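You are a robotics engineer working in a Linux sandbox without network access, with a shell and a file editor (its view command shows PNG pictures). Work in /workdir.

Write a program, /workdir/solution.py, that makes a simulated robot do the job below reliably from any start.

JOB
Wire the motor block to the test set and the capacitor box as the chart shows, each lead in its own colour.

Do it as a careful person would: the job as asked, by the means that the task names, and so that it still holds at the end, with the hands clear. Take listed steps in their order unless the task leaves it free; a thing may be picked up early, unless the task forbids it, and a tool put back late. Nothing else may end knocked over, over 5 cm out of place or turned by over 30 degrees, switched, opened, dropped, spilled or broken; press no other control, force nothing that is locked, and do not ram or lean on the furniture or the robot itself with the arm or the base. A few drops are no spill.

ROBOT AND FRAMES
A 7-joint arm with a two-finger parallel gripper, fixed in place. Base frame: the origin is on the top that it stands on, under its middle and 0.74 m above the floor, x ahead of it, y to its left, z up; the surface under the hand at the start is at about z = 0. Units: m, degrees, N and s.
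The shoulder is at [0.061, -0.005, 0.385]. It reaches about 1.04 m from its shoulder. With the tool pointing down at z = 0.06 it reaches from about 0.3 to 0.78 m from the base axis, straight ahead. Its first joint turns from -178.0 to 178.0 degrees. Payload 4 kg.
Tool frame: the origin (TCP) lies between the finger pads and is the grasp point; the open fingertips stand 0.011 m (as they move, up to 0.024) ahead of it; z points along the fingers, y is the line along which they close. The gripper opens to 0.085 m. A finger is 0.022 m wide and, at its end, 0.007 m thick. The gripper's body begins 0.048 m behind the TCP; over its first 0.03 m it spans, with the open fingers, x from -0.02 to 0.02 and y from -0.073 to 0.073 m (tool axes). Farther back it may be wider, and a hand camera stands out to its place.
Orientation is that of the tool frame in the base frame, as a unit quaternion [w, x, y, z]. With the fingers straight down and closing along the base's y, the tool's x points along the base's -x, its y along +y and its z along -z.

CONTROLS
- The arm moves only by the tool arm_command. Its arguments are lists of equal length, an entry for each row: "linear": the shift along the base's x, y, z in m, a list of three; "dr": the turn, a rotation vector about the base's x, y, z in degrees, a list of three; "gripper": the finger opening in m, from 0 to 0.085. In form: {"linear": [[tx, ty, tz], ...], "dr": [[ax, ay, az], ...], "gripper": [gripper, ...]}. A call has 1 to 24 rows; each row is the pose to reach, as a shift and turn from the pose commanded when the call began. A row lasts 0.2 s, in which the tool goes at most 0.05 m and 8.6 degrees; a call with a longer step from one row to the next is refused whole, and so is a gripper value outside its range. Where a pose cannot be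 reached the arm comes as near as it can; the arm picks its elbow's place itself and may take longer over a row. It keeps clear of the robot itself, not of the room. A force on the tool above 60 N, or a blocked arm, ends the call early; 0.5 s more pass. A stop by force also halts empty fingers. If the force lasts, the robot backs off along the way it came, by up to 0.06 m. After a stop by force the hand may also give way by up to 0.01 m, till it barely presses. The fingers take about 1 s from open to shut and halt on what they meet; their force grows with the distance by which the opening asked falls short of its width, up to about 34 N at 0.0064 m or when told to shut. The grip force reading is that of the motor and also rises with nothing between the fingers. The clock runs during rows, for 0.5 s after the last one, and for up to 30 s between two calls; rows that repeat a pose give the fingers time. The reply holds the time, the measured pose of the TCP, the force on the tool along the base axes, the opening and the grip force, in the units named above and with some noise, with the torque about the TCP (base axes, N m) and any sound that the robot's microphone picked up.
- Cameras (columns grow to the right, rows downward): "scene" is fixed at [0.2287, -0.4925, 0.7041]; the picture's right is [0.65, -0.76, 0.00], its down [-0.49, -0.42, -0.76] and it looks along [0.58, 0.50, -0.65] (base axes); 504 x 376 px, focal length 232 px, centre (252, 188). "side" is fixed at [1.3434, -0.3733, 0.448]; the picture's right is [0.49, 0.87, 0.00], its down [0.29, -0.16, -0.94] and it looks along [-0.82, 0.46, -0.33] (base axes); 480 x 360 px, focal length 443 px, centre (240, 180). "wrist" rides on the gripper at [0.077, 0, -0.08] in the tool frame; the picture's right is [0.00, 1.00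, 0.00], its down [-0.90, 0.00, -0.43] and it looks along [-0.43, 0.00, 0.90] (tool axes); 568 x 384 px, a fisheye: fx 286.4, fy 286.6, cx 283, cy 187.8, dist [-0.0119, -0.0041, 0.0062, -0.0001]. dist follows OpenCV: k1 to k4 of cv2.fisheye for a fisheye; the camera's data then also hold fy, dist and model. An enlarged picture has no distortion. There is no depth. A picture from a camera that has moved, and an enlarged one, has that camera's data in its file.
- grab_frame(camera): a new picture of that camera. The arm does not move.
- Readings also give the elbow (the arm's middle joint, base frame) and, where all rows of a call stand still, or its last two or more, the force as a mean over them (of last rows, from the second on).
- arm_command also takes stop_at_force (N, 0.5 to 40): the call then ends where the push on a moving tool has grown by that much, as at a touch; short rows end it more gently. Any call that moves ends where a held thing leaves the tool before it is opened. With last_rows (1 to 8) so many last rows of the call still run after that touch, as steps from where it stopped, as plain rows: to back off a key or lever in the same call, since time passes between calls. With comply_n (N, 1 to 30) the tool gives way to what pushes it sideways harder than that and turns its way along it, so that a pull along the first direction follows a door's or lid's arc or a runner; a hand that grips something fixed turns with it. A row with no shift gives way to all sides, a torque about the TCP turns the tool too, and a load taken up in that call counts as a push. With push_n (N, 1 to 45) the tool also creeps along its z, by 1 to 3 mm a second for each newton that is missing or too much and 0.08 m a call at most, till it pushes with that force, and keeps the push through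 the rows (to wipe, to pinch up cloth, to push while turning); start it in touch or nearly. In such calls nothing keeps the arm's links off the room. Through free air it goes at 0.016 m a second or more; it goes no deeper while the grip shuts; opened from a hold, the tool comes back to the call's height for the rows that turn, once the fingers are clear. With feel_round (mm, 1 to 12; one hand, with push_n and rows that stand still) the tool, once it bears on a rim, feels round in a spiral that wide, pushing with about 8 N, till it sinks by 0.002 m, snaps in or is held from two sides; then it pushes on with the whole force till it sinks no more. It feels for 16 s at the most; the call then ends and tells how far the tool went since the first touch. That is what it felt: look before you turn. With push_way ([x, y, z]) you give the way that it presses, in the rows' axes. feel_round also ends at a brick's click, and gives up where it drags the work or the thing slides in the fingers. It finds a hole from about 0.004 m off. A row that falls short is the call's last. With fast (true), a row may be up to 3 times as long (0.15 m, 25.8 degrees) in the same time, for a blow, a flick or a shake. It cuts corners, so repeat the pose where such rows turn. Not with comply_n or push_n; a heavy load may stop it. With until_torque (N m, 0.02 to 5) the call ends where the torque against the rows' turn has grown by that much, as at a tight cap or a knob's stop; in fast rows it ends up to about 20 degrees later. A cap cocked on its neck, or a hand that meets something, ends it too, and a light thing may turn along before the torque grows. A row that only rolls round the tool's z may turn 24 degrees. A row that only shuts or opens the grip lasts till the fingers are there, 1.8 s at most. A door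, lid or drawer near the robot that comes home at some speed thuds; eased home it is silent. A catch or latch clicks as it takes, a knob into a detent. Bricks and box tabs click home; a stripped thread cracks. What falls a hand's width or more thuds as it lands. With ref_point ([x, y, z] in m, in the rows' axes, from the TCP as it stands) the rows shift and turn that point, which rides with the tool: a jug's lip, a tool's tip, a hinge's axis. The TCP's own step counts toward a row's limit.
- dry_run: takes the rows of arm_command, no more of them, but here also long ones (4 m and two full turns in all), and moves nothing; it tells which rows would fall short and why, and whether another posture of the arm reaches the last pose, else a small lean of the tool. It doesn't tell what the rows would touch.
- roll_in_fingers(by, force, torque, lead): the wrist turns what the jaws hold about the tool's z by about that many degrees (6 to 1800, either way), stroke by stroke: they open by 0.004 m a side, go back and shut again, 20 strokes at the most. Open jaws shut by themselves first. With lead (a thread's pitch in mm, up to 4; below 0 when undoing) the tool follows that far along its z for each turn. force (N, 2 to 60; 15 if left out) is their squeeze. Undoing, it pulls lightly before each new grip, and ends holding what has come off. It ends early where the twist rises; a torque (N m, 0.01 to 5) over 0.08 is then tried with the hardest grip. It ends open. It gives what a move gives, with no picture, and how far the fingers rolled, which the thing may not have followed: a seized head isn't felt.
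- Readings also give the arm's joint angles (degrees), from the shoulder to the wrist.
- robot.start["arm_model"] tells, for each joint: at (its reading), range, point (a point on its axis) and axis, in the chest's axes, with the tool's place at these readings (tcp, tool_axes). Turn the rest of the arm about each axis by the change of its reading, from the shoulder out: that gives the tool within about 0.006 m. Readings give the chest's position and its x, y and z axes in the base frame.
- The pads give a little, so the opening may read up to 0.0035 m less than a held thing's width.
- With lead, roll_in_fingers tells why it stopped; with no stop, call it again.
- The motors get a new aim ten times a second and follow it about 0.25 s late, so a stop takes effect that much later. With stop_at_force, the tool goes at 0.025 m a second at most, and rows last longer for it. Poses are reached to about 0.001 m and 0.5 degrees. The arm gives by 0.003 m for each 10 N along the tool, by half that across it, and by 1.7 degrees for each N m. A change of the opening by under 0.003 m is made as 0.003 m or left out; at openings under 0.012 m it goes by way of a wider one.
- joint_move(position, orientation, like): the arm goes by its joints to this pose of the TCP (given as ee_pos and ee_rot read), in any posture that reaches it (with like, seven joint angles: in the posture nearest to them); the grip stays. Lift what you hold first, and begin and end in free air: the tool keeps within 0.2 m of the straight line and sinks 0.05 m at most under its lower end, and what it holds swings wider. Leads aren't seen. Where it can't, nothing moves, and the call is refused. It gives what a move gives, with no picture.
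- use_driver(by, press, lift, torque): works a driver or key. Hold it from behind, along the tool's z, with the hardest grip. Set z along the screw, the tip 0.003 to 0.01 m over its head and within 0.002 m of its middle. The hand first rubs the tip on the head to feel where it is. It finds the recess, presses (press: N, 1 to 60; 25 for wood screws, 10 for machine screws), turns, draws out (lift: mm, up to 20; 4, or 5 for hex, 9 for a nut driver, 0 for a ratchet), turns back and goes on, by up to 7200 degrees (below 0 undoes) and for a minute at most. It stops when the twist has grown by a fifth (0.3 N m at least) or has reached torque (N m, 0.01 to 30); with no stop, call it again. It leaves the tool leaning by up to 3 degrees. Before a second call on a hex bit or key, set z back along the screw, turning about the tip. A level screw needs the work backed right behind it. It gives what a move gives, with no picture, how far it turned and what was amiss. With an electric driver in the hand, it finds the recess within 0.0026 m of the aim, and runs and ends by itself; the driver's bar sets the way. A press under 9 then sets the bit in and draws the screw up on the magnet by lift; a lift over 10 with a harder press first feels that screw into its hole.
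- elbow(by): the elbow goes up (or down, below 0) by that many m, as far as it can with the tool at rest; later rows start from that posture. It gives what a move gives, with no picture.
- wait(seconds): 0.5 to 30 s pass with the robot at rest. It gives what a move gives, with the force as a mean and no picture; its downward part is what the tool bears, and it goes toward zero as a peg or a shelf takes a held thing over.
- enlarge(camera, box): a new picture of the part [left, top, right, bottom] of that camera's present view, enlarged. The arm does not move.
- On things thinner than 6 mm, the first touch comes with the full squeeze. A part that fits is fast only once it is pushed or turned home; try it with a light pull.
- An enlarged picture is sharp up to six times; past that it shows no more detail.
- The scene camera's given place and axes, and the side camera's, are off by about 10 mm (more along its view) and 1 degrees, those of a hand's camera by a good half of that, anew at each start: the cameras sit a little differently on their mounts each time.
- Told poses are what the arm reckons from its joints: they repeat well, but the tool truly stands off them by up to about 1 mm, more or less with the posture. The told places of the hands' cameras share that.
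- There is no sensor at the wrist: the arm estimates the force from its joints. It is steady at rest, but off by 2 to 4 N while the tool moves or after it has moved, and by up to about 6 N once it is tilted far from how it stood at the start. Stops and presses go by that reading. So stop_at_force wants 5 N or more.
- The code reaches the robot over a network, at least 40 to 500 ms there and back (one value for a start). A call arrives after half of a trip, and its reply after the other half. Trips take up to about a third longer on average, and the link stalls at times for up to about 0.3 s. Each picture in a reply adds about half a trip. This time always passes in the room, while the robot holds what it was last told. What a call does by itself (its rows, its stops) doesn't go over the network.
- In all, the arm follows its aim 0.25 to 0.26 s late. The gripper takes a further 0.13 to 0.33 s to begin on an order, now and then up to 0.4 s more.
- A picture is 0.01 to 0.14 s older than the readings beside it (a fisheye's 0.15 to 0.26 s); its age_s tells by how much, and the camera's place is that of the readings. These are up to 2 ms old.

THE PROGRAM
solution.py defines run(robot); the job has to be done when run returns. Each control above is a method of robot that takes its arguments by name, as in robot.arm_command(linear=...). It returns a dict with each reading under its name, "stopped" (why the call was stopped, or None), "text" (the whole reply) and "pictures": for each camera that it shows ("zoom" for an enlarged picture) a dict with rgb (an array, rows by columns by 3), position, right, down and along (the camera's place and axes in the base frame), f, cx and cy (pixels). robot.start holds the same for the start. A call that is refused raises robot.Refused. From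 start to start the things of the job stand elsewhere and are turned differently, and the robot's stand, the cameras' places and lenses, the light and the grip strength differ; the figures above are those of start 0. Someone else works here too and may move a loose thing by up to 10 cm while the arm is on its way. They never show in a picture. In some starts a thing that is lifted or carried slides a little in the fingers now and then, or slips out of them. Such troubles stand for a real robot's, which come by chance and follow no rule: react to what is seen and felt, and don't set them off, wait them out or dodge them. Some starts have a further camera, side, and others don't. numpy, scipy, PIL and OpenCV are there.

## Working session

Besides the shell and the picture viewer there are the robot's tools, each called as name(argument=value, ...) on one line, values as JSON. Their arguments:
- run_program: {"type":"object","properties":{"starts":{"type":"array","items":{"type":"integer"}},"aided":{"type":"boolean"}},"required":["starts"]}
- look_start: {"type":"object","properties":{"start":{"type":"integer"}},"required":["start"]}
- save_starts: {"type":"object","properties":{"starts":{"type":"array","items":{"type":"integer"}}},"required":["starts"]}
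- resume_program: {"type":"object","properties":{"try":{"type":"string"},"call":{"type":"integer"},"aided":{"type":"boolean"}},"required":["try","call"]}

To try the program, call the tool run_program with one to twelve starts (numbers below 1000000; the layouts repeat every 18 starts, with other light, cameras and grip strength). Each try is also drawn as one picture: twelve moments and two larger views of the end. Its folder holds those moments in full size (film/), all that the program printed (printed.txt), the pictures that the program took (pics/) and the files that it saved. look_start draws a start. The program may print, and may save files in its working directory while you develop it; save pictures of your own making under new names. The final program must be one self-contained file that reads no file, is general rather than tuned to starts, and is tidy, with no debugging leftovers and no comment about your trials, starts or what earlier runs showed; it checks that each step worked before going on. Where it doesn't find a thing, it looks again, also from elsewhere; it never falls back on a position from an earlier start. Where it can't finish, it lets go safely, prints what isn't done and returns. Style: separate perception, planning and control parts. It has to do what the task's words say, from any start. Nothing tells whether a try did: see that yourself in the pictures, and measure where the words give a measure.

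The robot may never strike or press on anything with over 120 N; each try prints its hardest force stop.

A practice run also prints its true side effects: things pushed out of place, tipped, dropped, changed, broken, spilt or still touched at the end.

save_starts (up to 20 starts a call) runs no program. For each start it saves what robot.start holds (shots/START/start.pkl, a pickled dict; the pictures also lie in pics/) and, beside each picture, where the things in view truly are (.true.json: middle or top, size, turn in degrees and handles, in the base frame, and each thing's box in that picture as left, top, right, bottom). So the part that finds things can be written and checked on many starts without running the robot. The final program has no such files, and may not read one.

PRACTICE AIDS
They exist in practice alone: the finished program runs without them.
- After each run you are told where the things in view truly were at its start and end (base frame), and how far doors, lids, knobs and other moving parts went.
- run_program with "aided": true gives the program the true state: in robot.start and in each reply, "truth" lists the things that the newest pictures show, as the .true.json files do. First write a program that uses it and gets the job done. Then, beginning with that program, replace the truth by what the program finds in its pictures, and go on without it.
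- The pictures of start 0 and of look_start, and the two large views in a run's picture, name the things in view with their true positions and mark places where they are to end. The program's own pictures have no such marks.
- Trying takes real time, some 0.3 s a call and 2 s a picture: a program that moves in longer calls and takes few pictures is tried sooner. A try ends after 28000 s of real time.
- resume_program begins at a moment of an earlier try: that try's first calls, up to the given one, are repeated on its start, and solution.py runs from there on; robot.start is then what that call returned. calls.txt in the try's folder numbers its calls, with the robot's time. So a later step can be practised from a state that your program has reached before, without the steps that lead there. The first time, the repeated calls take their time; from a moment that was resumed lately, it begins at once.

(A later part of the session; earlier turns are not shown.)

View /workdir/tmp/m.png

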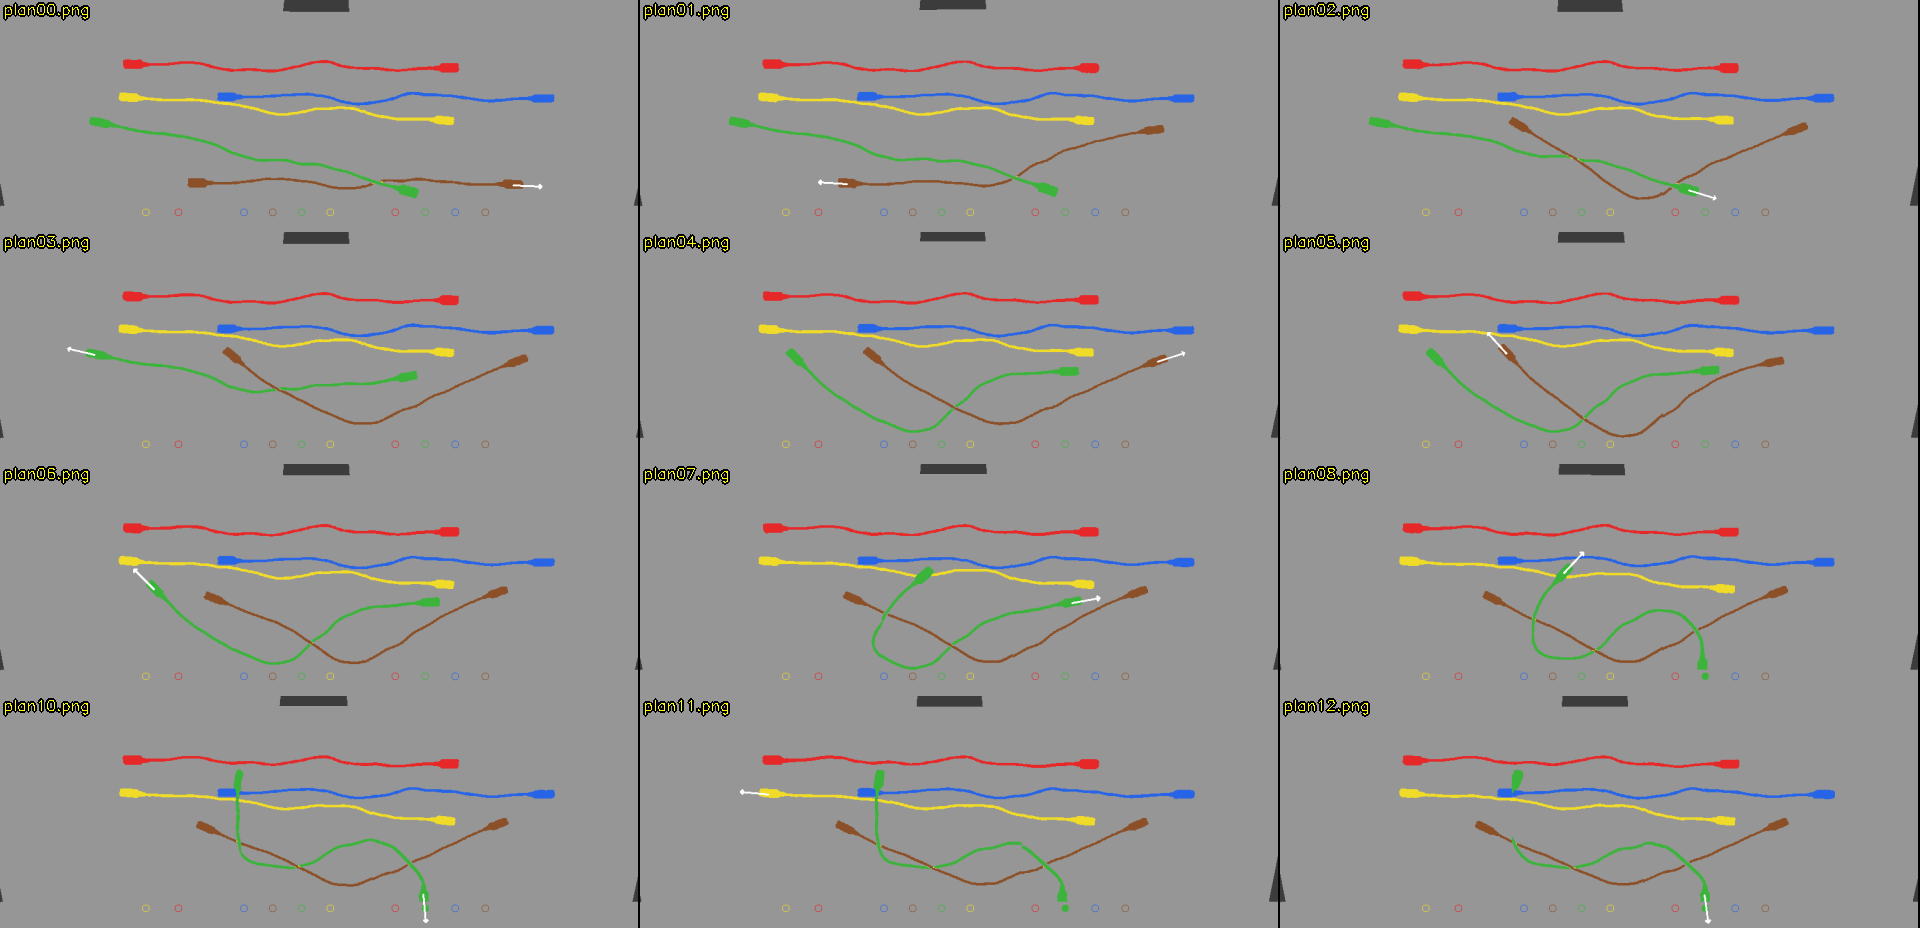

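```bash
cd /workdir && wc -l src/*.py dev/*.py && cat src/10_geometry.py src/15_colours.py
```

```text
  133 src/10_geometry.py
   37 src/15_colours.py
  144 src/20_sockets.py
   23 src/25_chart.py
  212 src/30_leads.py
  282 src/40_planning.py
  114 src/50_arm.py
   93 src/60_setup.py
  278 src/70_job.py
   35 dev/base.py
   50 dev/dbg.py
   16 dev/e1.py
   21 dev/e2.py
   41 dev/e3.py
   39 dev/e4.py
   30 dev/e5.py
   30 dev/e6.py
   23 dev/lib.py
   19 dev/mont.py
   15 dev/t1.py
   24 dev/t2.py
   23 dev/t3.py
   14 dev/t4.py
   22 dev/t5.py
   12 dev/t6.py
   23 dev/t7.py
   27 dev/t8.py
   11 dev/t9.py
 1791 total
from collections import Counter
from dataclasses import dataclass
from functools import lru_cache
from itertools import combinations, islice, product

import cv2
import numpy as np
from scipy import ndimage
from scipy.optimize import least_squares
from scipy.sparse.csgraph import dijkstra
from scipy.spatial import ConvexHull, cKDTree
from scipy.spatial.transform import Rotation

# ======================================================================
# Geometry
# ======================================================================

UP = np.array([0.0, 0.0, 1.0])


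def unit(v):
    v = np.asarray(v, float)
    return v / np.linalg.norm(v, axis=-1, keepdims=True)


def heading(yaw):
    """The level unit vector at this many degrees from the base's x."""
    return np.array([np.cos(np.radians(yaw)), np.sin(np.radians(yaw)), 0.0])


def yaw_of(v):
    return float(np.degrees(np.arctan2(v[1], v[0])))


def wrap(angle):
    return (angle + 180.0) % 360.0 - 180.0


def turn(vector):
    """The matrix of a rotation vector in degrees."""
    return Rotation.from_rotvec(vector, degrees=True).as_matrix()


def turn_between(old, new):
    return Rotation.from_matrix(new @ old.T).as_rotvec(degrees=True)


def tool_axes(yaw, tilt, lean=0.0):
    """Fingers tilted from straight down toward the heading, then leant about it.

    The camera is on the heading's side. A positive lean takes the wrist to the right.
    """
    ahead, t = heading(yaw), np.radians(tilt)
    z = np.sin(t) * ahead - np.cos(t) * UP
    x = np.cos(t) * ahead + np.sin(t) * UP
    return turn(ahead * lean) @ np.column_stack([x, np.cross(z, x), z])


def in_steps(poses, step, swing):
    """Poses (position, axes) filled in so that none is over `step` or `swing` degrees from the last."""
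    dense = poses[:1]
    for (position, axes), (goal, goal_axes) in zip(poses, poses[1:]):
        shift, twist = goal - position, turn_between(axes, goal_axes)
        count = int(max(np.linalg.norm(shift) / step, np.linalg.norm(twist) / swing)) + 1
        dense += [(position + shift * f, turn(twist * f) @ axes) for f in np.arange(1, count + 1) / count]
    return dense


def fit_circle(points):
    """Centre, radius and residuals of the circle through plane points."""
    mean = points.mean(0)
    p = points - mean
    (a, b, c), *_ = np.linalg.lstsq(np.c_[2 * p, np.ones(len(p))], (p ** 2).sum(1), rcond=None)
    radius = np.sqrt(c + a * a + b * b)
    return mean + [a, b], radius, np.hypot(p[:, 0] - a, p[:, 1] - b) - radius


class View:
    """A picture with its camera. `mount` corrects the told place: a shift and a turn."""

    def __init__(self, picture, mount=np.zeros(6), white=np.ones(3)):
        self.picture, self.white = picture, white
        self.rgb = picture["rgb"]
        told = np.column_stack([picture["right"], picture["down"], picture["along"]])
        self.position = np.asarray(picture["position"]) + told @ mount[:3]
        self.axes = told @ turn(mount[3:])
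        self.focal = np.array([picture["f"], picture.get("fy", picture["f"])])
        self.centre = np.array([picture["cx"], picture["cy"]]) - 0.5
        self.fisheye = picture["dist"] if picture.get("model") == "fisheye" else None
        self.size = np.array(self.rgb.shape[1::-1])

    def _stretch(self, angle):
        return np.polyval([*self.fisheye[::-1], 1.0], angle ** 2)

    def pixels(self, points):
        local = (np.asarray(points) - self.position) @ self.axes
        if self.fisheye is None:
            plane = local[..., :2] / np.maximum(local[..., 2:], 1e-6)
        else:
            off = np.maximum(np.linalg.norm(local[..., :2], axis=-1, keepdims=True), 1e-12)
            angle = np.arctan2(off, local[..., 2:])
            plane = local[..., :2] / off * angle * self._stretch(np.minimum(angle, 1.3))
        return plane * self.focal + self.centre

    def rays(self, pixels):
        plane = (np.asarray(pixels, float) - self.centre) / self.focal
        if self.fisheye is not None:
            off = np.maximum(np.linalg.norm(plane, axis=-1, keepdims=True), 1e-12)
            angle = off
            for _ in range(4):
                angle = off / self._stretch(angle)
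            plane = plane / off * np.tan(angle)
        return unit(np.concatenate([plane, np.ones_like(plane[..., :1])], -1) @ self.axes.T)

    def on_plane(self, pixels, point, normal):
        rays = self.rays(pixels)
        return self.position + rays * (((point - self.position) @ normal) / (rays @ normal))[..., None]

    def shows(self, points, margin=0):
        pixels = self.pixels(points)
        return np.all((pixels >= margin) & (pixels <= self.size - 1 - margin), axis=-1)

    def sample(self, points, image=None):
        """The picture's values at a two-dimensional array of points in space."""
        image = self.rgb if image is None else image
        pixels = np.clip(self.pixels(points), -1e4, 1e4).astype(np.float32)
        return cv2.remap(image.astype(np.float32), pixels[..., 0], pixels[..., 1],
                         cv2.INTER_LINEAR, borderMode=cv2.BORDER_REPLICATE)

    def grey(self, blur=0.8):
        return cv2.GaussianBlur(self.rgb.astype(np.float32).mean(2), (0, 0), blur)


# ======================================================================
# Perception: colours
# ======================================================================

COLOURS = ("red", "brown", "yellow", "green", "blue")
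HUES = np.exp(1j * np.radians([1, 18, 47, 132, 221]))
BARE, UNSEEN = -1, -2


def white_of(rgb):
    """The colour cast, from the light and nearly neutral parts of a picture."""
    pixels = rgb.reshape(-1, 3).astype(float)
    pixels = pixels[(pixels.max(1) < 250) & (pixels.min(1) >= 0.72 * pixels.max(1))]
    white = np.median(pixels[pixels[:, 1] >= np.percentile(pixels[:, 1], 60)], axis=0) + 1
    return white / white.mean()


def chroma_of(view):
    """Each pixel's hue and colourfulness as a complex number, and its brightness."""
    rgb = cv2.GaussianBlur(view.rgb / view.white, (0, 0), 0.6)
    return rgb @ np.exp(2j * np.pi * np.arange(3) / 3), rgb.max(2)


def labels_of(view):
    """Each pixel's lead colour, or BARE. Blurred edges take the hue of what they border."""
    chroma, brightness = chroma_of(view)
    saturation = np.abs(chroma) / (brightness + 20)
    core = ndimage.gaussian_filter(chroma * saturation ** 2, 1.2)
    labels = np.argmax((core[..., None] / HUES).real, axis=-1)
    labels[saturation < 0.27] = BARE
    for colour in range(len(COLOURS)):
        own = labels == colour
        full = own & (np.abs(chroma) > 0.42 * ndimage.maximum_filter(np.abs(chroma) * own, 7))
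        labels[own & ~ndimage.binary_opening(full, np.ones((2, 2)))] = BARE
    return labels
```

```bash
cd /workdir && cat src/30_leads.py
```

```text
# ======================================================================
# Perception: leads and plugs
# ======================================================================

PIN_LENGTH, BODY_LENGTH, BODY_WIDTH, BODY_ROUNDING = 0.016, 0.030, 0.013, 0.003
BOOT_LENGTH, BOOT_RADII, CABLE_RADIUS, CABLE_LENGTH = 0.011, (0.0041, 0.0029), 0.002, 0.46


@dataclass
class Plug:
    """`front` is where the pin leaves the body; the first axis runs along the pin."""
    colour: int
    front: np.ndarray
    axes: np.ndarray
    score: float = 1.0

    @property
    def way(self):
        return self.axes[:, 0]

    @property
    def middle(self):
        return self.at(-BODY_LENGTH / 2)

    def at(self, along, aside=0.0):
        return self.front + np.multiply.outer(along, self.way) + np.multiply.outer(aside, self.axes[:, 1])


class Plan:
    """The lead colours on a level patch, as seen from above; a cell is a millimetre."""
    CELL = 0.001

    def __init__(self, views, corners, height):
        self.origin = np.r_[np.min(corners, axis=0)[:2], height]
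        shape = np.ceil(np.ptp(corners, axis=0)[:2] / self.CELL).astype(int)
        self.points = self.point(np.moveaxis(np.indices(shape), 0, -1))
        self.labels, nearest = np.full(shape, UNSEEN), np.full(shape, np.inf)
        for view in views:
            distance = np.linalg.norm(self.points - view.position, axis=-1)
            better = view.shows(self.points) & (distance < nearest)
            columns, rows = np.rint(view.pixels(self.points[better])).astype(int).T
            self.labels[better], nearest[better] = labels_of(view)[rows, columns], distance[better]

    def point(self, cells):
        return self.origin + self.CELL * np.asarray(cells) @ np.eye(2, 3)

    def read(self, points, layer=None, outside=UNSEEN):
        layer = self.labels if layer is None else layer
        cells = np.moveaxis((np.asarray(points) - self.origin)[..., :2] / self.CELL, -1, 0)
        return ndimage.map_coordinates(layer, cells, order=0, cval=outside)


def patch(along, aside):
    """All pairs of two lists of millimetres, as level offsets."""
    return np.array([[a, b, 0.0] for a in along for b in aside]) / 1000


def find_plugs(plan, colour, least=0.55):
    """Plugs of one colour, best first: a full body, free flanks, a boot behind and none in front."""
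    own = plan.labels == colour
    value = np.where(own, 1.0, np.where(plan.labels == BARE, 0.0, 0.4))
    parts = [(patch(range(-13, 14, 2), (-5, -2, 2, 5)), 1.0), (patch(range(-12, 13, 3), (-8.5, 8.5)), -0.5),
             (patch((-18, -21, -24, -27), (-1, 1)), 0.3), (patch((17.5, 20, 23), (-4, -1, 1, 4)), -0.3),
             (patch((-18, -21), (-6, 6)), -0.15)]
    offsets = np.vstack([points for points, _ in parts])
    weights = np.concatenate([np.full(len(points), weight / len(points)) for points, weight in parts])
    centres = plan.points[ndimage.uniform_filter(value, 11) > 0.72]
    frames = turn(np.outer(np.arange(0, 360, 4), UP))
    scores = np.array([plan.read(centres[:, None] + offsets @ axes.T, value, 0.4) @ weights - 0.3 for axes in frames])
    plugs = []
    while scores.size and scores.max() > least:
        best, cell = np.unravel_index(scores.argmax(), scores.shape)
        near = np.linalg.norm(centres - centres[cell], axis=1) < 0.012
        alike = frames[:, :, 0] @ frames[best, :, 0] > 0.9
        turns, cells = np.nonzero((scores > scores.max() - 0.04) & near & alike[:, None])
        axes = turn(yaw_of(frames[turns, :, 0].mean(0)) * UP)
        plugs.append(Plug(colour, centres[cells].mean(0) + BODY_LENGTH / 2 * axes[:, 0], axes, scores.max()))
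        scores[:, np.all(np.abs((centres - centres[cell]) @ axes) < [0.025, 0.010, 1], axis=1)] = 0
    return plugs


def plug_shape():
    """Surface points of a plug's body and of its boot, each convex, in the plug's axes."""
    lat, lon = np.meshgrid(np.radians(np.arange(-82.5, 90, 15)), np.radians(np.arange(7.5, 360, 15)))
    ball = np.stack([np.sin(lat), np.cos(lat) * np.cos(lon), np.cos(lat) * np.sin(lon)], -1).reshape(-1, 3)
    core = np.array([BODY_LENGTH, BODY_WIDTH, BODY_WIDTH]) / 2 - BODY_ROUNDING
    ring = np.c_[np.zeros(len(lon)), np.cos(lon[:, 0]), np.sin(lon[:, 0])]
    return (np.sign(ball) * core + BODY_ROUNDING * ball - [BODY_LENGTH / 2, 0, 0],
            np.vstack([ring * BOOT_RADII[0] - [BODY_LENGTH, 0, 0],
                       ring * BOOT_RADII[1] - [BODY_LENGTH + BOOT_LENGTH, 0, 0]]))


def plug_outline(view, plug):
    """Evenly spaced points of a plug's outline (in its axes), with their outward normals in the picture."""
    points, normals = [], []
    for is_boot, shape in enumerate(plug_shape()):
        pixels = view.pixels(plug.front + shape @ plug.axes.T)
        hull = ConvexHull(pixels).vertices
        sides = pixels[np.roll(hull, -1)] - pixels[hull]
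        run = np.r_[0, np.cumsum(np.linalg.norm(sides, axis=1))]
        place = np.interp(np.linspace(0, run[-1], 36 if is_boot else 100, endpoint=False), run, np.arange(len(run)))
        side, share = place.astype(int), place[:, None] % 1
        point = shape[hull[side]] * (1 - share) + shape[np.roll(hull, -1)[side]] * share
        if is_boot:
            free = np.abs(point[:, 0] + BODY_LENGTH + BOOT_LENGTH / 2) < BOOT_LENGTH / 2 - 0.0015
        else:
            across = unit(np.cross(plug.way, plug.front - view.position)) @ plug.axes
            free = (point[:, 0] > -BODY_LENGTH / 2) | (np.abs(point @ across) > BOOT_RADII[0] + 0.0007)
        points.append(point[free])
        normals.append(unit(sides[side][free] @ [[0, -1], [1, 0]]))
    return np.vstack(points), np.vstack(normals)


def plug_edges(view, tint, plug, reach):
    """Seeks the colour's edge across a plug's expected outline; the points, normals and pixels found."""
    points, normals = plug_outline(view, plug)
    scale = view.focal[0] / ((plug.middle - view.position) @ view.axes[:, 2])
    steps = np.arange(-reach * scale - 2, reach * scale + 2, 0.5)
    expected = view.pixels(plug.front + points @ plug.axes.T)
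    probes = (expected[:, None] + steps[:, None] * normals[:, None]).astype(np.float32)
    values = cv2.remap(tint, probes[..., 0], probes[..., 1], cv2.INTER_LINEAR, borderMode=cv2.BORDER_REPLICATE)
    falls = -ndimage.gaussian_filter1d(values, 1.5, axis=1, order=1, mode="nearest")
    beyond = np.c_[values[:, 6:], np.repeat(values[:, -1:], 6, axis=1)]
    index, size = steepest(falls * (beyond < 0.45 * values.max(1, keepdims=True)))
    found = size > max(0.02 * np.median(values.max(1)), 0.5)
    pixels = expected + np.interp(index, np.arange(len(steps)), steps)[:, None] * normals
    return points[found], normals[found] / scale, pixels[found], len(points)


def fit_plug(views, guess, slack):
    """Fits the plug's outline in the views. `slack` tells how far the guess may be off, along and
    about each of its axes. The score is the share of the outline that was found in place."""
    tints = []
    for view in views:
        chroma = chroma_of(view)[0] / HUES[guess.colour]
        tints.append(np.maximum(chroma.real - 2.5 * np.maximum(np.abs(chroma.imag) - 8, 0), 0).astype(np.float32))

    def posed(change):
        axes = guess.axes @ turn(change[3:])
        return Plug(guess.colour, guess.middle + guess.axes @ change[:3] + BODY_LENGTH / 2 * axes[:, 0], axes)

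    def misses(change):
        plug = posed(change)
        return np.concatenate([((view.pixels(plug.front + points @ plug.axes.T) - pixels) * normals).sum(1)
                               for view, (points, normals, pixels, _) in zip(views, edges)])

    change = np.zeros(6)
    for reach in (0.004, 0.002, 0.001, 0.0006):
        edges = [plug_edges(view, tint, posed(change), reach) for view, tint in zip(views, tints)]
        change = least_squares(lambda c: np.r_[np.arctan(misses(c) * 4 / reach) * 2, c / slack], change,
                               x_scale=[0.001] * 3 + [2.0] * 3, max_nfev=15).x
    plug = posed(change)
    plug.score = np.sum(np.abs(misses(change)) < 0.0004) / sum(count for *_, count in edges)
    return plug


def nearest_plug(view, guess, within):
    """The plug of the guess's colour that a close view shows next to it, or None."""
    plan = Plan([view], around(guess.middle, within + 0.035), guess.middle[2])
    plugs = [plug for plug in find_plugs(plan, guess.colour, least=0.45)
             if np.linalg.norm(plug.middle - guess.middle) < within]
    return plugs[0] if plugs else None


def plug_in_stereo(views, guess):
    """The full pose of a plug from two close views, or None."""
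    plugs = [nearest_plug(view, guess, 0.03) for view in views]
    if plugs[-1] is None:
        return None
    rough = plugs[-1]
    if plugs[0] is not None:
        first, second = (plug.middle - view.position for plug, view in zip(plugs, views))
        shares, *_ = np.linalg.lstsq(np.c_[first, -second], views[1].position - views[0].position, rcond=None)
        rough.front = rough.front + second * (np.clip(shares[1], 0.7, 1.05) - 1)
    plug = fit_plug(views, rough, np.array([0.005, 0.005, 0.01, 20, 20, 8]))
    return plug if plug.score > 0.5 else None


def plug_in_view(view, guess, slack):
    """The pose of a plug that should be near the guess, from one close view, or None."""
    plug = fit_plug([view], guess, slack)
    rough = nearest_plug(view, guess, 0.02) if plug.score < 0.9 else None
    if rough is not None:
        plug = max(plug, fit_plug([view], Plug(guess.colour, rough.front, guess.axes), slack), key=lambda p: p.score)
    return plug if plug.score > 0.55 else None


def cable_spine(plan, colour):
    """Points a few millimetres apart along the middle of a lead, and its direction (either way) at each."""
    cloud = plan.points[plan.labels == colour]
    tree, taken, points, ways = cKDTree(cloud), np.zeros(len(cloud), bool), [], []
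    for index, seed in enumerate(cloud):
        if taken[index]:
            continue
        middle = cloud[tree.query_ball_point(seed, 0.008)].mean(0)
        piece = cloud[tree.query_ball_point(middle, 0.012)]
        taken[tree.query_ball_point(middle, 0.005)] = True
        if len(piece) > 25:
            points.append(middle)
            ways.append(np.linalg.svd(piece - piece.mean(0), full_matrices=False)[2][0])
    return np.reshape(points, (-1, 3)), np.reshape(ways, (-1, 3))


def run_from(source, points):
    """How far each point of a spine is from the source, along the lead and across its hidden parts."""
    nodes = np.vstack([source, points])
    gaps = np.linalg.norm((nodes[:, None] - nodes)[..., :2], axis=-1) + 1e-6
    allowed = gaps < 0.04
    allowed[0] = gaps[0] < gaps[0, 1:].min() + 0.005
    return dijkstra((gaps + 2 * np.maximum(gaps - 0.02, 0)) * allowed, indices=0)[1:]
```

```bash
cd /workdir && cat src/40_planning.py src/50_arm.py
```

```text
# ======================================================================
# Planning: free room for the hand
# ======================================================================

BOX_SIZES = ((0.031, 0.037, 0.13), (0.025, 0.026, 0.085), (0.030, 0.029, 0.085))  # left, right, height
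STAND = np.array([[[-0.2, -0.22, 0.068], [0.122, 0.22, 0.102]], [[-0.2, -0.06, 0.0], [0.112, 0.06, 0.45]],
                  [[-0.2, -0.11, 0.0], [0.09, 0.11, 0.07]]])
HEEL = np.array([-PAD_HALF_WIDTH, 0.0, PAD_TIP])  # the pads' lowest corner when the fingers are tilted
GRIP_TILT, GRIP_BACK, GRIP_BELOW = 45.0, 0.021, 0.0045
PLUG_OPENING, CABLE_OPENING, WIDE_OPENING = 0.022, 0.016, 0.085
HOVER, CARRY_HEIGHT, STANDOFF = 0.07, 0.08, 0.006


def ring(x, y, z, spacing):
    """Points round a rectangle in the tool's frame; x and y are its spans."""
    xs, ys = (np.linspace(*span, int((span[1] - span[0]) / spacing) + 2) for span in (x, y))
    return [(a, b, z) for a, b in [*product(xs, y), *product(x, ys)]]


@lru_cache
def hand_points(opening):
    """The outline of fingers, gripper, cameras and wrist in the tool's frame."""
    points = []
    for z in np.linspace(PAD_TIP, -0.08, 14):
        across = np.interp(z, [-0.055, -0.02, -0.01, 0.0, 0.014, PAD_TIP],
                           np.r_[0.066 + 0.08 * opening, opening / 2 + np.array([0.03, 0.02, 0.013, 0.013, 0.007])])
        deep = np.interp(z, [-0.02, -0.005], [0.02, PAD_HALF_WIDTH])
        points += ring((-deep, deep), (-across, across), z, 0.011)
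    for x, across, near, far in [((-0.072, -0.04), 0.026, 0.075, 0.15), ((0.055, 0.112), 0.024, 0.07, 0.125),
                                 ((0.03, 0.085), 0.046, 0.14, 0.19), ((-0.04, 0.04), 0.042, 0.08, 0.24),
                                 ((-0.055, 0.055), 0.055, 0.24, 0.37)]:
        for z in np.linspace(-near, -far, 5):
            points += ring(x, (-across, across), z, 0.03)
    return np.array(points)


def box_distance(points, boxes):
    """The least distance from any point to any box, given as its two extreme corners."""
    outside = np.maximum(np.maximum(boxes[:, 0] - points[:, None], points[:, None] - boxes[:, 1]), 0)
    return np.sqrt((outside ** 2).sum(-1).min())


class Bench:
    """The row of boxes. Its own coordinates run to the right, out from the faces, and up."""

    def __init__(self, sockets):
        self.sockets = sockets
        self.inward = unit(np.cross(UP, sockets[-1] - sockets[0]))
        self.right = np.cross(self.inward, UP)
        self.yaw = yaw_of(self.inward)
        self.origin = sockets.mean(0) * [1, 1, 0]
        self.frame = np.column_stack([self.right, -self.inward, UP])
        self.wanted = []
        self.filled = set()
        along = self.local(sockets)[:, 0]
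        boxes = [[[along[box[0]] - left, -0.17, 0], [along[box[-1]] + right, 0, height]]
                 for box, (left, right, height) in zip(BOXES, BOX_SIZES)]
        lugs = [[along[4] - 0.046, -0.17, 0], [along[7] + 0.046, -0.007, 0.007]]
        motor = [[along[4] - 0.05, -0.25, 0], [along[7], -0.04, 0.31]]
        chart = [[[along[7], -0.4, 0], [1, -0.06, 0.28]], [[along[9] + 0.06, -0.4, 0], [1, -0.005, 0.28]]]
        self.fixtures = np.array(boxes + [lugs, motor] + chart)

    def local(self, points):
        return (np.asarray(points) - self.origin) @ self.frame

    def place(self, along, out, height=0.0):
        return self.origin + self.frame @ [along, out, height]

    def out(self, points):
        return self.local(points)[..., 1]

    def seated(self, socket, short=0.0):
        """The plug that belongs in a socket, this far short of home."""
        return Plug(self.wanted[socket], self.sockets[socket] - short * self.inward, turn(self.yaw * UP))

    def open_sockets(self, colour):
        return [socket for socket, wanted in enumerate(self.wanted) if wanted == colour and socket not in self.filled]

    def room(self, poses, opening, held=None):
        """The least distance between the hand, on its way through these poses, and what is fixed."""
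        shape = hand_points(opening)
        if held is not None:
            shape = np.vstack([shape, held.at(np.array([PIN_LENGTH, 0.0]))])
        plugs = [self.local(self.sockets[socket]) + [[-0.008, 0, -0.008], [0.008, 0.045, 0.008]]
                 for socket in self.filled]
        boxes = np.array([*self.fixtures, *plugs])
        clouds = (position + shape @ axes.T for position, axes in in_steps(poses, 0.02, 10.0))
        return min(min(box_distance(self.local(cloud), boxes), box_distance(cloud, STAND)) for cloud in clouds)

    def route(self, start, goal, opening):
        """Poses that take the empty hand over the leads and clear of what is fixed."""
        least = min(0.02, self.room([start], opening), self.room([goal], opening)) - 0.002
        for height in (0.13, 0.18, 0.24, 0.3, 0.38):
            over = [(raised(position, height), axes) for position, axes in (start, goal)]
            if self.room(over, opening) > max(least, 0.003):
                break
        return over + [goal]


def raised(position, height):
    return np.r_[position[:2], max(position[2], height)]


# ======================================================================
# Planning: taking a plug to its socket
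# ======================================================================

def grip_pose(plug, floor=0.002):
    """The tool's pose that holds a plug from behind and above, the pads no lower than `floor`."""
    axes = tool_axes(yaw_of(plug.way), GRIP_TILT + np.degrees(np.arcsin(plug.way[2])))
    return raised(plug.at(-GRIP_BACK) - GRIP_BELOW * UP, floor) - axes @ HEEL, axes


def in_hand(plug, position, axes):
    return Plug(plug.colour, (plug.front - position) @ axes, axes.T @ plug.axes, plug.score)


def squared(held):
    """A plug in the tool's frame once the pads have shut on it."""
    way, across = unit(held.way * [1, 0, 1]), np.array([0.0, -1.0, 0.0])
    return Plug(held.colour, held.front * [1, 0, 1], np.column_stack([way, across, np.cross(way, across)]))


def in_room(held, position, axes):
    return Plug(held.colour, position + axes @ held.front, axes @ held.axes, held.score)


def pose_for(held, goal):
    """The tool's pose that brings a held plug level to the goal's place and heading."""
    axes = tool_axes(yaw_of(goal.way), np.degrees(np.arctan2(held.way[2], held.way[0])))
    return goal.front - axes @ held.front, axes


def carry_route(bench, start, held, goal):
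    """A low way for a held plug from the tool's pose `start` to the goal, or None."""
    end = pose_for(held, goal)
    height = end[0][2] - goal.front[2] + CARRY_HEIGHT
    first, last = [(raised(position, height), axes) for position, axes in (start, end)]
    halfway = turn(turn_between(first[1], last[1]) / 2) @ first[1]
    for bulge in (0.0, 0.03, 0.06, 0.1):
        poses = [first, ((first[0] + last[0]) / 2 - bulge * bench.inward, halfway),
                 (last[0] - 0.01 * bench.inward, last[1]), end]
        if bench.room([start] + poses, BODY_WIDTH, held) > 0.003:
            return poses
    return None


def clutter(plan, plug):
    """Whether something lies on a plug or another plug is in the fingers' way, and whether a cable is."""
    def labels(along, aside):
        return plan.read(plug.front + patch(along, aside) @ plug.axes.T)

    top = labels(range(-28, -1), range(-3, 4))
    flanks = patch(range(-34, -4), [*range(-19, -9), *range(10, 20)])
    bodies = np.any([ndimage.binary_opening(plan.labels == colour, np.ones((8, 8)))
                     for colour in range(len(COLOURS)) if colour != plug.colour], axis=0)
    crowded = plan.read(plug.front + flanks @ plug.axes.T, bodies.astype(int), 0).sum() > 12
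    covered = np.sum((top >= 0) & (top != plug.colour)) > 14
    return covered or crowded, np.sum(labels(range(-30, -11), [*range(-20, -9), *range(10, 21)]) >= 0) > 8


def can_take(bench, plug, margin=0.004):
    """Whether the hand has room to come down on a plug, and a fair way to turn it to the boxes."""
    position, axes = grip_pose(plug)
    return (abs(wrap(yaw_of(plug.way) - bench.yaw)) < 135 and abs(plug.way[2]) < 0.5
            and bench.room([(position, axes), (position + (HOVER + 0.01) * UP, axes)], PLUG_OPENING) > margin)


@dataclass
class End:
    """A loose end of a lead. Where its plug is hidden, `plug` stands for the last that shows of it."""
    plug: Plug
    socket: int
    seen: bool
    spine: np.ndarray
    ways: np.ndarray


def loose_ends(bench, plan, colour):
    """The ends of a lead that are still to be plugged in, each with the socket on its own side."""
    sockets = bench.open_sockets(colour)
    spine, ways = cable_spine(plan, colour)
    if not sockets or len(spine) < 5:
        return []
    plugs = find_plugs(plan, colour)[:len(sockets)]
    seen = len(plugs)
    while len(plugs) < len(sockets):
        known = plugs + [bench.seated(socket) for socket in bench.filled if bench.wanted[socket] == colour]
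        run = run_from(known[-1].middle if known else np.median(spine, axis=0), spine)
        last = spine[np.argmax(np.where(np.isfinite(run), run, 0))]
        axes = turn(yaw_of(last - spine[np.linalg.norm(spine - last, axis=1) < 0.04].mean(0)) * UP)
        plugs.append(Plug(colour, last + 0.015 * axes[:, 0], axes))
    order = np.argsort([plug.middle @ bench.right for plug in plugs])
    return [End(plugs[k], socket, k < seen, spine, ways) for k, socket in zip(order, sockets)]


def next_end(bench, plan, setbacks):
    """The end to deal with now: those that plugged leads would shut in come first, then
    lead by lead from the boxes outward. An end that has given trouble waits for the others."""
    def urgency(end):
        shut_in = end.seen and bench.out(end.plug.middle) < 0.08 and not can_take(bench, end.plug)
        begun = len(bench.open_sockets(end.plug.colour)) == 1
        awkward = not end.seen or clutter(plan, end.plug)[0]
        slack = abs((end.plug.middle - bench.origin) @ bench.right)
        return (np.median(bench.out(end.spine)) - 0.3 * shut_in - 0.15 * begun + 0.12 * awkward - 0.03 * slack
                + 0.06 * setbacks[end.socket])

    ends = [end for colour in range(len(COLOURS)) for end in loose_ends(bench, plan, colour)]
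    return min(ends, key=urgency, default=None)


# ======================================================================
# Planning: drawing an awkward end into the open
# ======================================================================

def pinch_pose(point, yaw, tilt):
    """The tool's pose with the pads' lowest corners on the bench, either side of a point."""
    axes = tool_axes(yaw, tilt)
    return point * [1, 1, 0] - axes @ HEEL, axes


def pinch_is_free(plan, colour, point, yaw):
    labels = plan.read(point + patch(range(-10, 19, 2), range(-16, 17, 2)) @ turn(yaw * UP).T)
    return np.sum((labels >= 0) & (labels != colour)) < 2


def pinches(bench, plan, end, tried):
    """Where and how the cable can be pinched, best first: (point, run from the plug, way to it, yaw, tilt)."""
    run = run_from(end.plug.front, end.spine)
    options = []
    for point, way, distance in zip(end.spine, end.ways, run):
        if not 0.058 < distance < 0.3:
            continue
        close = np.linalg.norm(end.spine - point, axis=1) < 0.02
        way = way * (1 if (distance - run[close]) @ (end.spine[close] - point) @ way > 0 else -1)
        stale = sum(np.linalg.norm(point - old) < 0.015 for old in tried)
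        for back, skew, tilt in product((0, 180), (0, -22, 22, -45, 45), (15, 30, 45, 55)):
            yaw = yaw_of(way) + back + skew
            twist = abs(wrap(yaw - bench.yaw))
            cost = distance + 0.0008 * abs(skew) + 0.0003 * abs(tilt - 25) + 0.001 * max(twist - 90, 0) + 0.08 * stale
            if twist < 125:
                options.append((cost, point, distance, way, yaw, tilt))
    for _, point, distance, way, yaw, tilt in sorted(options, key=lambda option: option[0]):
        position, axes = pinch_pose(point, yaw, tilt)
        if (pinch_is_free(plan, end.plug.colour, point, yaw) and bench.room([(position, axes)], CABLE_OPENING) > 0.004
                and bench.room([(position, axes), (position + HOVER * UP, axes)], CABLE_OPENING) > 0.004):
            yield point, distance, way, yaw, tilt


def drag_route(bench, plan, end, pinch):
    """Poses that take a pinched cable to where its plug will lie free and easy to take, or None."""
    point, distance, way, yaw, tilt = pinch
    colour = end.plug.colour
    free = ndimage.distance_transform_edt((plan.labels < 0) | (plan.labels == colour)) * plan.CELL
    anchors = [bench.seated(socket).at(-BODY_LENGTH - BOOT_LENGTH) for socket in bench.filled
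               if bench.wanted[socket] == colour]
    along, now = bench.local(end.plug.front)[0], wrap(yaw_of(way) - bench.yaw)
    options = []
    for shift, out, angle in product(np.arange(-0.2, 0.21, 0.02), np.arange(0.09, 0.2, 0.012), range(-100, 101, 20)):
        plug = Plug(colour, bench.place(along + shift, out, BODY_WIDTH / 2), turn((bench.yaw + angle) * UP))
        goal = plug.at(-distance)
        move = (goal - point) * [1, 1, 0]
        if (abs(angle - now) > 90 or np.linalg.norm(plug.middle - end.plug.middle) < 0.03
                or not 0.06 < bench.out(goal) < 0.22 or not 0.25 < np.linalg.norm(plug.middle) < 0.85
                or any(np.linalg.norm(goal - anchor) > CABLE_LENGTH - distance for anchor in anchors)):
            continue
        space = plan.read(plug.at(np.linspace(-0.04, 0.01, 6)), free, 0).min()
        cost = (-min(space, 0.035) - 0.5 * min(plan.read(goal[None], free, 0)[0], 0.02) + 0.12 * np.linalg.norm(move)
                + 0.0001 * abs(angle - now) + 0.15 * abs(out - 0.13))
        options.append((cost, plug, goal))
    start = pinch_pose(point, yaw, tilt)
    back = 180 * (heading(yaw) @ way < 0)
    lift = min(0.015 + 0.3 * distance, HOVER) * UP
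    for _, plug, goal in sorted(options, key=lambda option: option[0])[:150]:
        position, axes = pinch_pose(goal, yaw_of(plug.way) + back, tilt)
        poses = [(start[0] + lift, start[1]), (0.5 * (start[0] + position) + lift, start[1]),
                 (position + lift, axes), (position + 0.005 * UP, axes)]
        if can_take(bench, plug, 0.02) and bench.room(poses, CABLE_OPENING) > 0.003:
            return poses
    return None


# ======================================================================
# Control: the arm and its camera
# ======================================================================

CAMERA_IN_TOOL = np.array([0.077, 0.0, -0.08])
CAMERA_SLANT = 25.5
MAX_ROWS = 24


class Arm:
    """Moves through absolute poses and takes calibrated pictures.

    The arm is springy, so the commanded pose (`aim`) is kept apart from the measured one.
    """

    def __init__(self, robot):
        self.robot = robot
        self.reading = robot.start
        self.aim = self.position, self.axes
        self.opening = WIDE_OPENING
        self.mount, self.white = np.zeros(6), np.ones(3)
        self.lens = lens = robot.start["pictures"]["wrist"]
        self.perch = np.array([lens["right"], lens["down"], lens["along"], lens["position"] - self.position]) @ self.axes

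    @property
    def position(self):
        return np.array(self.reading["ee_pos"])

    @property
    def axes(self):
        return Rotation.from_quat(np.roll(self.reading["ee_rot"], -1)).as_matrix()

    @property
    def joints(self):
        return np.array(self.reading["joint angles"])

    @property
    def gap(self):
        return self.reading["finger_gap"]

    @property
    def force(self):
        return np.array(self.reading.get("mean force", self.reading["ft_force"]))

    def _rows(self, poses):
        position, axes = self.aim
        return dict(linear=[(p - position).tolist() for p, _ in poses],
                    dr=[turn_between(axes, a).tolist() for _, a in poses],
                    gripper=[float(self.opening)] * len(poses))

    def follow(self, poses, step=0.04, swing=8.0, settle=0, **options):
        """Goes through poses (position, axes) in straight pieces; true if nothing ended it early."""
        dense = in_steps([self.aim, *poses], step, swing)
        dense = dense[1:] + dense[-1:] * settle
        for first in range(0, len(dense), MAX_ROWS):
            batch = dense[first:first + MAX_ROWS]
            self.reading = self.robot.arm_command(**self._rows(batch), **options)
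            if self.reading["stopped"] or "out of reach" in self.reading["text"]:
                self.aim = self.position, self.axes
                return False
            self.aim = batch[-1]
        return True

    def can_follow(self, poses):
        return "fall short" not in self.robot.dry_run(**self._rows(poses))["text"]

    def move(self, position, axes, **options):
        return self.follow([(np.asarray(position, float), axes)], **options)

    def shift(self, by, **options):
        return self.move(self.aim[0] + by, self.aim[1], **options)

    def grip(self, opening):
        self.opening = opening
        self.shift(np.zeros(3), settle=2)

    def repose(self, position, axes, like):
        """Goes by the joints into the posture nearest to `like`; true if it did."""
        try:
            self.reading = self.robot.joint_move(
                position=[float(v) for v in position], like=[float(v) for v in like],
                orientation=np.roll(Rotation.from_matrix(axes).as_quat(), 1).tolist())
        except self.robot.Refused:
            return False
        arrived = not self.reading["stopped"] and np.linalg.norm(self.position - position) < 0.005
        self.aim = (np.asarray(position, float), axes) if arrived else (self.position, self.axes)
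        return arrived

    def camera(self):
        """The hand camera where it now stands, with no new picture."""
        right, down, along, offset = self.perch @ self.axes.T
        return View({**self.lens, "right": right, "down": down, "along": along, "position": self.position + offset},
                    self.mount)

    def look(self, points):
        """A picture from the hand, enlarged about these points."""
        camera = self.camera()
        pixels = np.clip(camera.pixels(points), 8, camera.size - 9)
        box = [int(v) for v in np.r_[pixels.min(0) - 6, pixels.max(0) + 6]]
        return View(self.robot.enlarge(camera="wrist", box=box)["pictures"]["zoom"], self.mount, self.white)


def viewpoint(target, distance, yaw, elevation, spin=0.0):
    """The tool's pose that aims the hand camera at a target from so many degrees above it."""
    sight = np.cos(np.radians(elevation)) * heading(yaw) - np.sin(np.radians(elevation)) * UP
    axes = turn(sight * spin) @ tool_axes(yaw, 90 - elevation + CAMERA_SLANT)
    return target - distance * sight - axes @ CAMERA_IN_TOOL, axes


def around(points, reach):
    """The points, each spread by this much along all three axes."""
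    return (np.atleast_2d(points)[:, None] + reach * np.vstack([np.eye(3), -np.eye(3)])).reshape(-1, 3)
```

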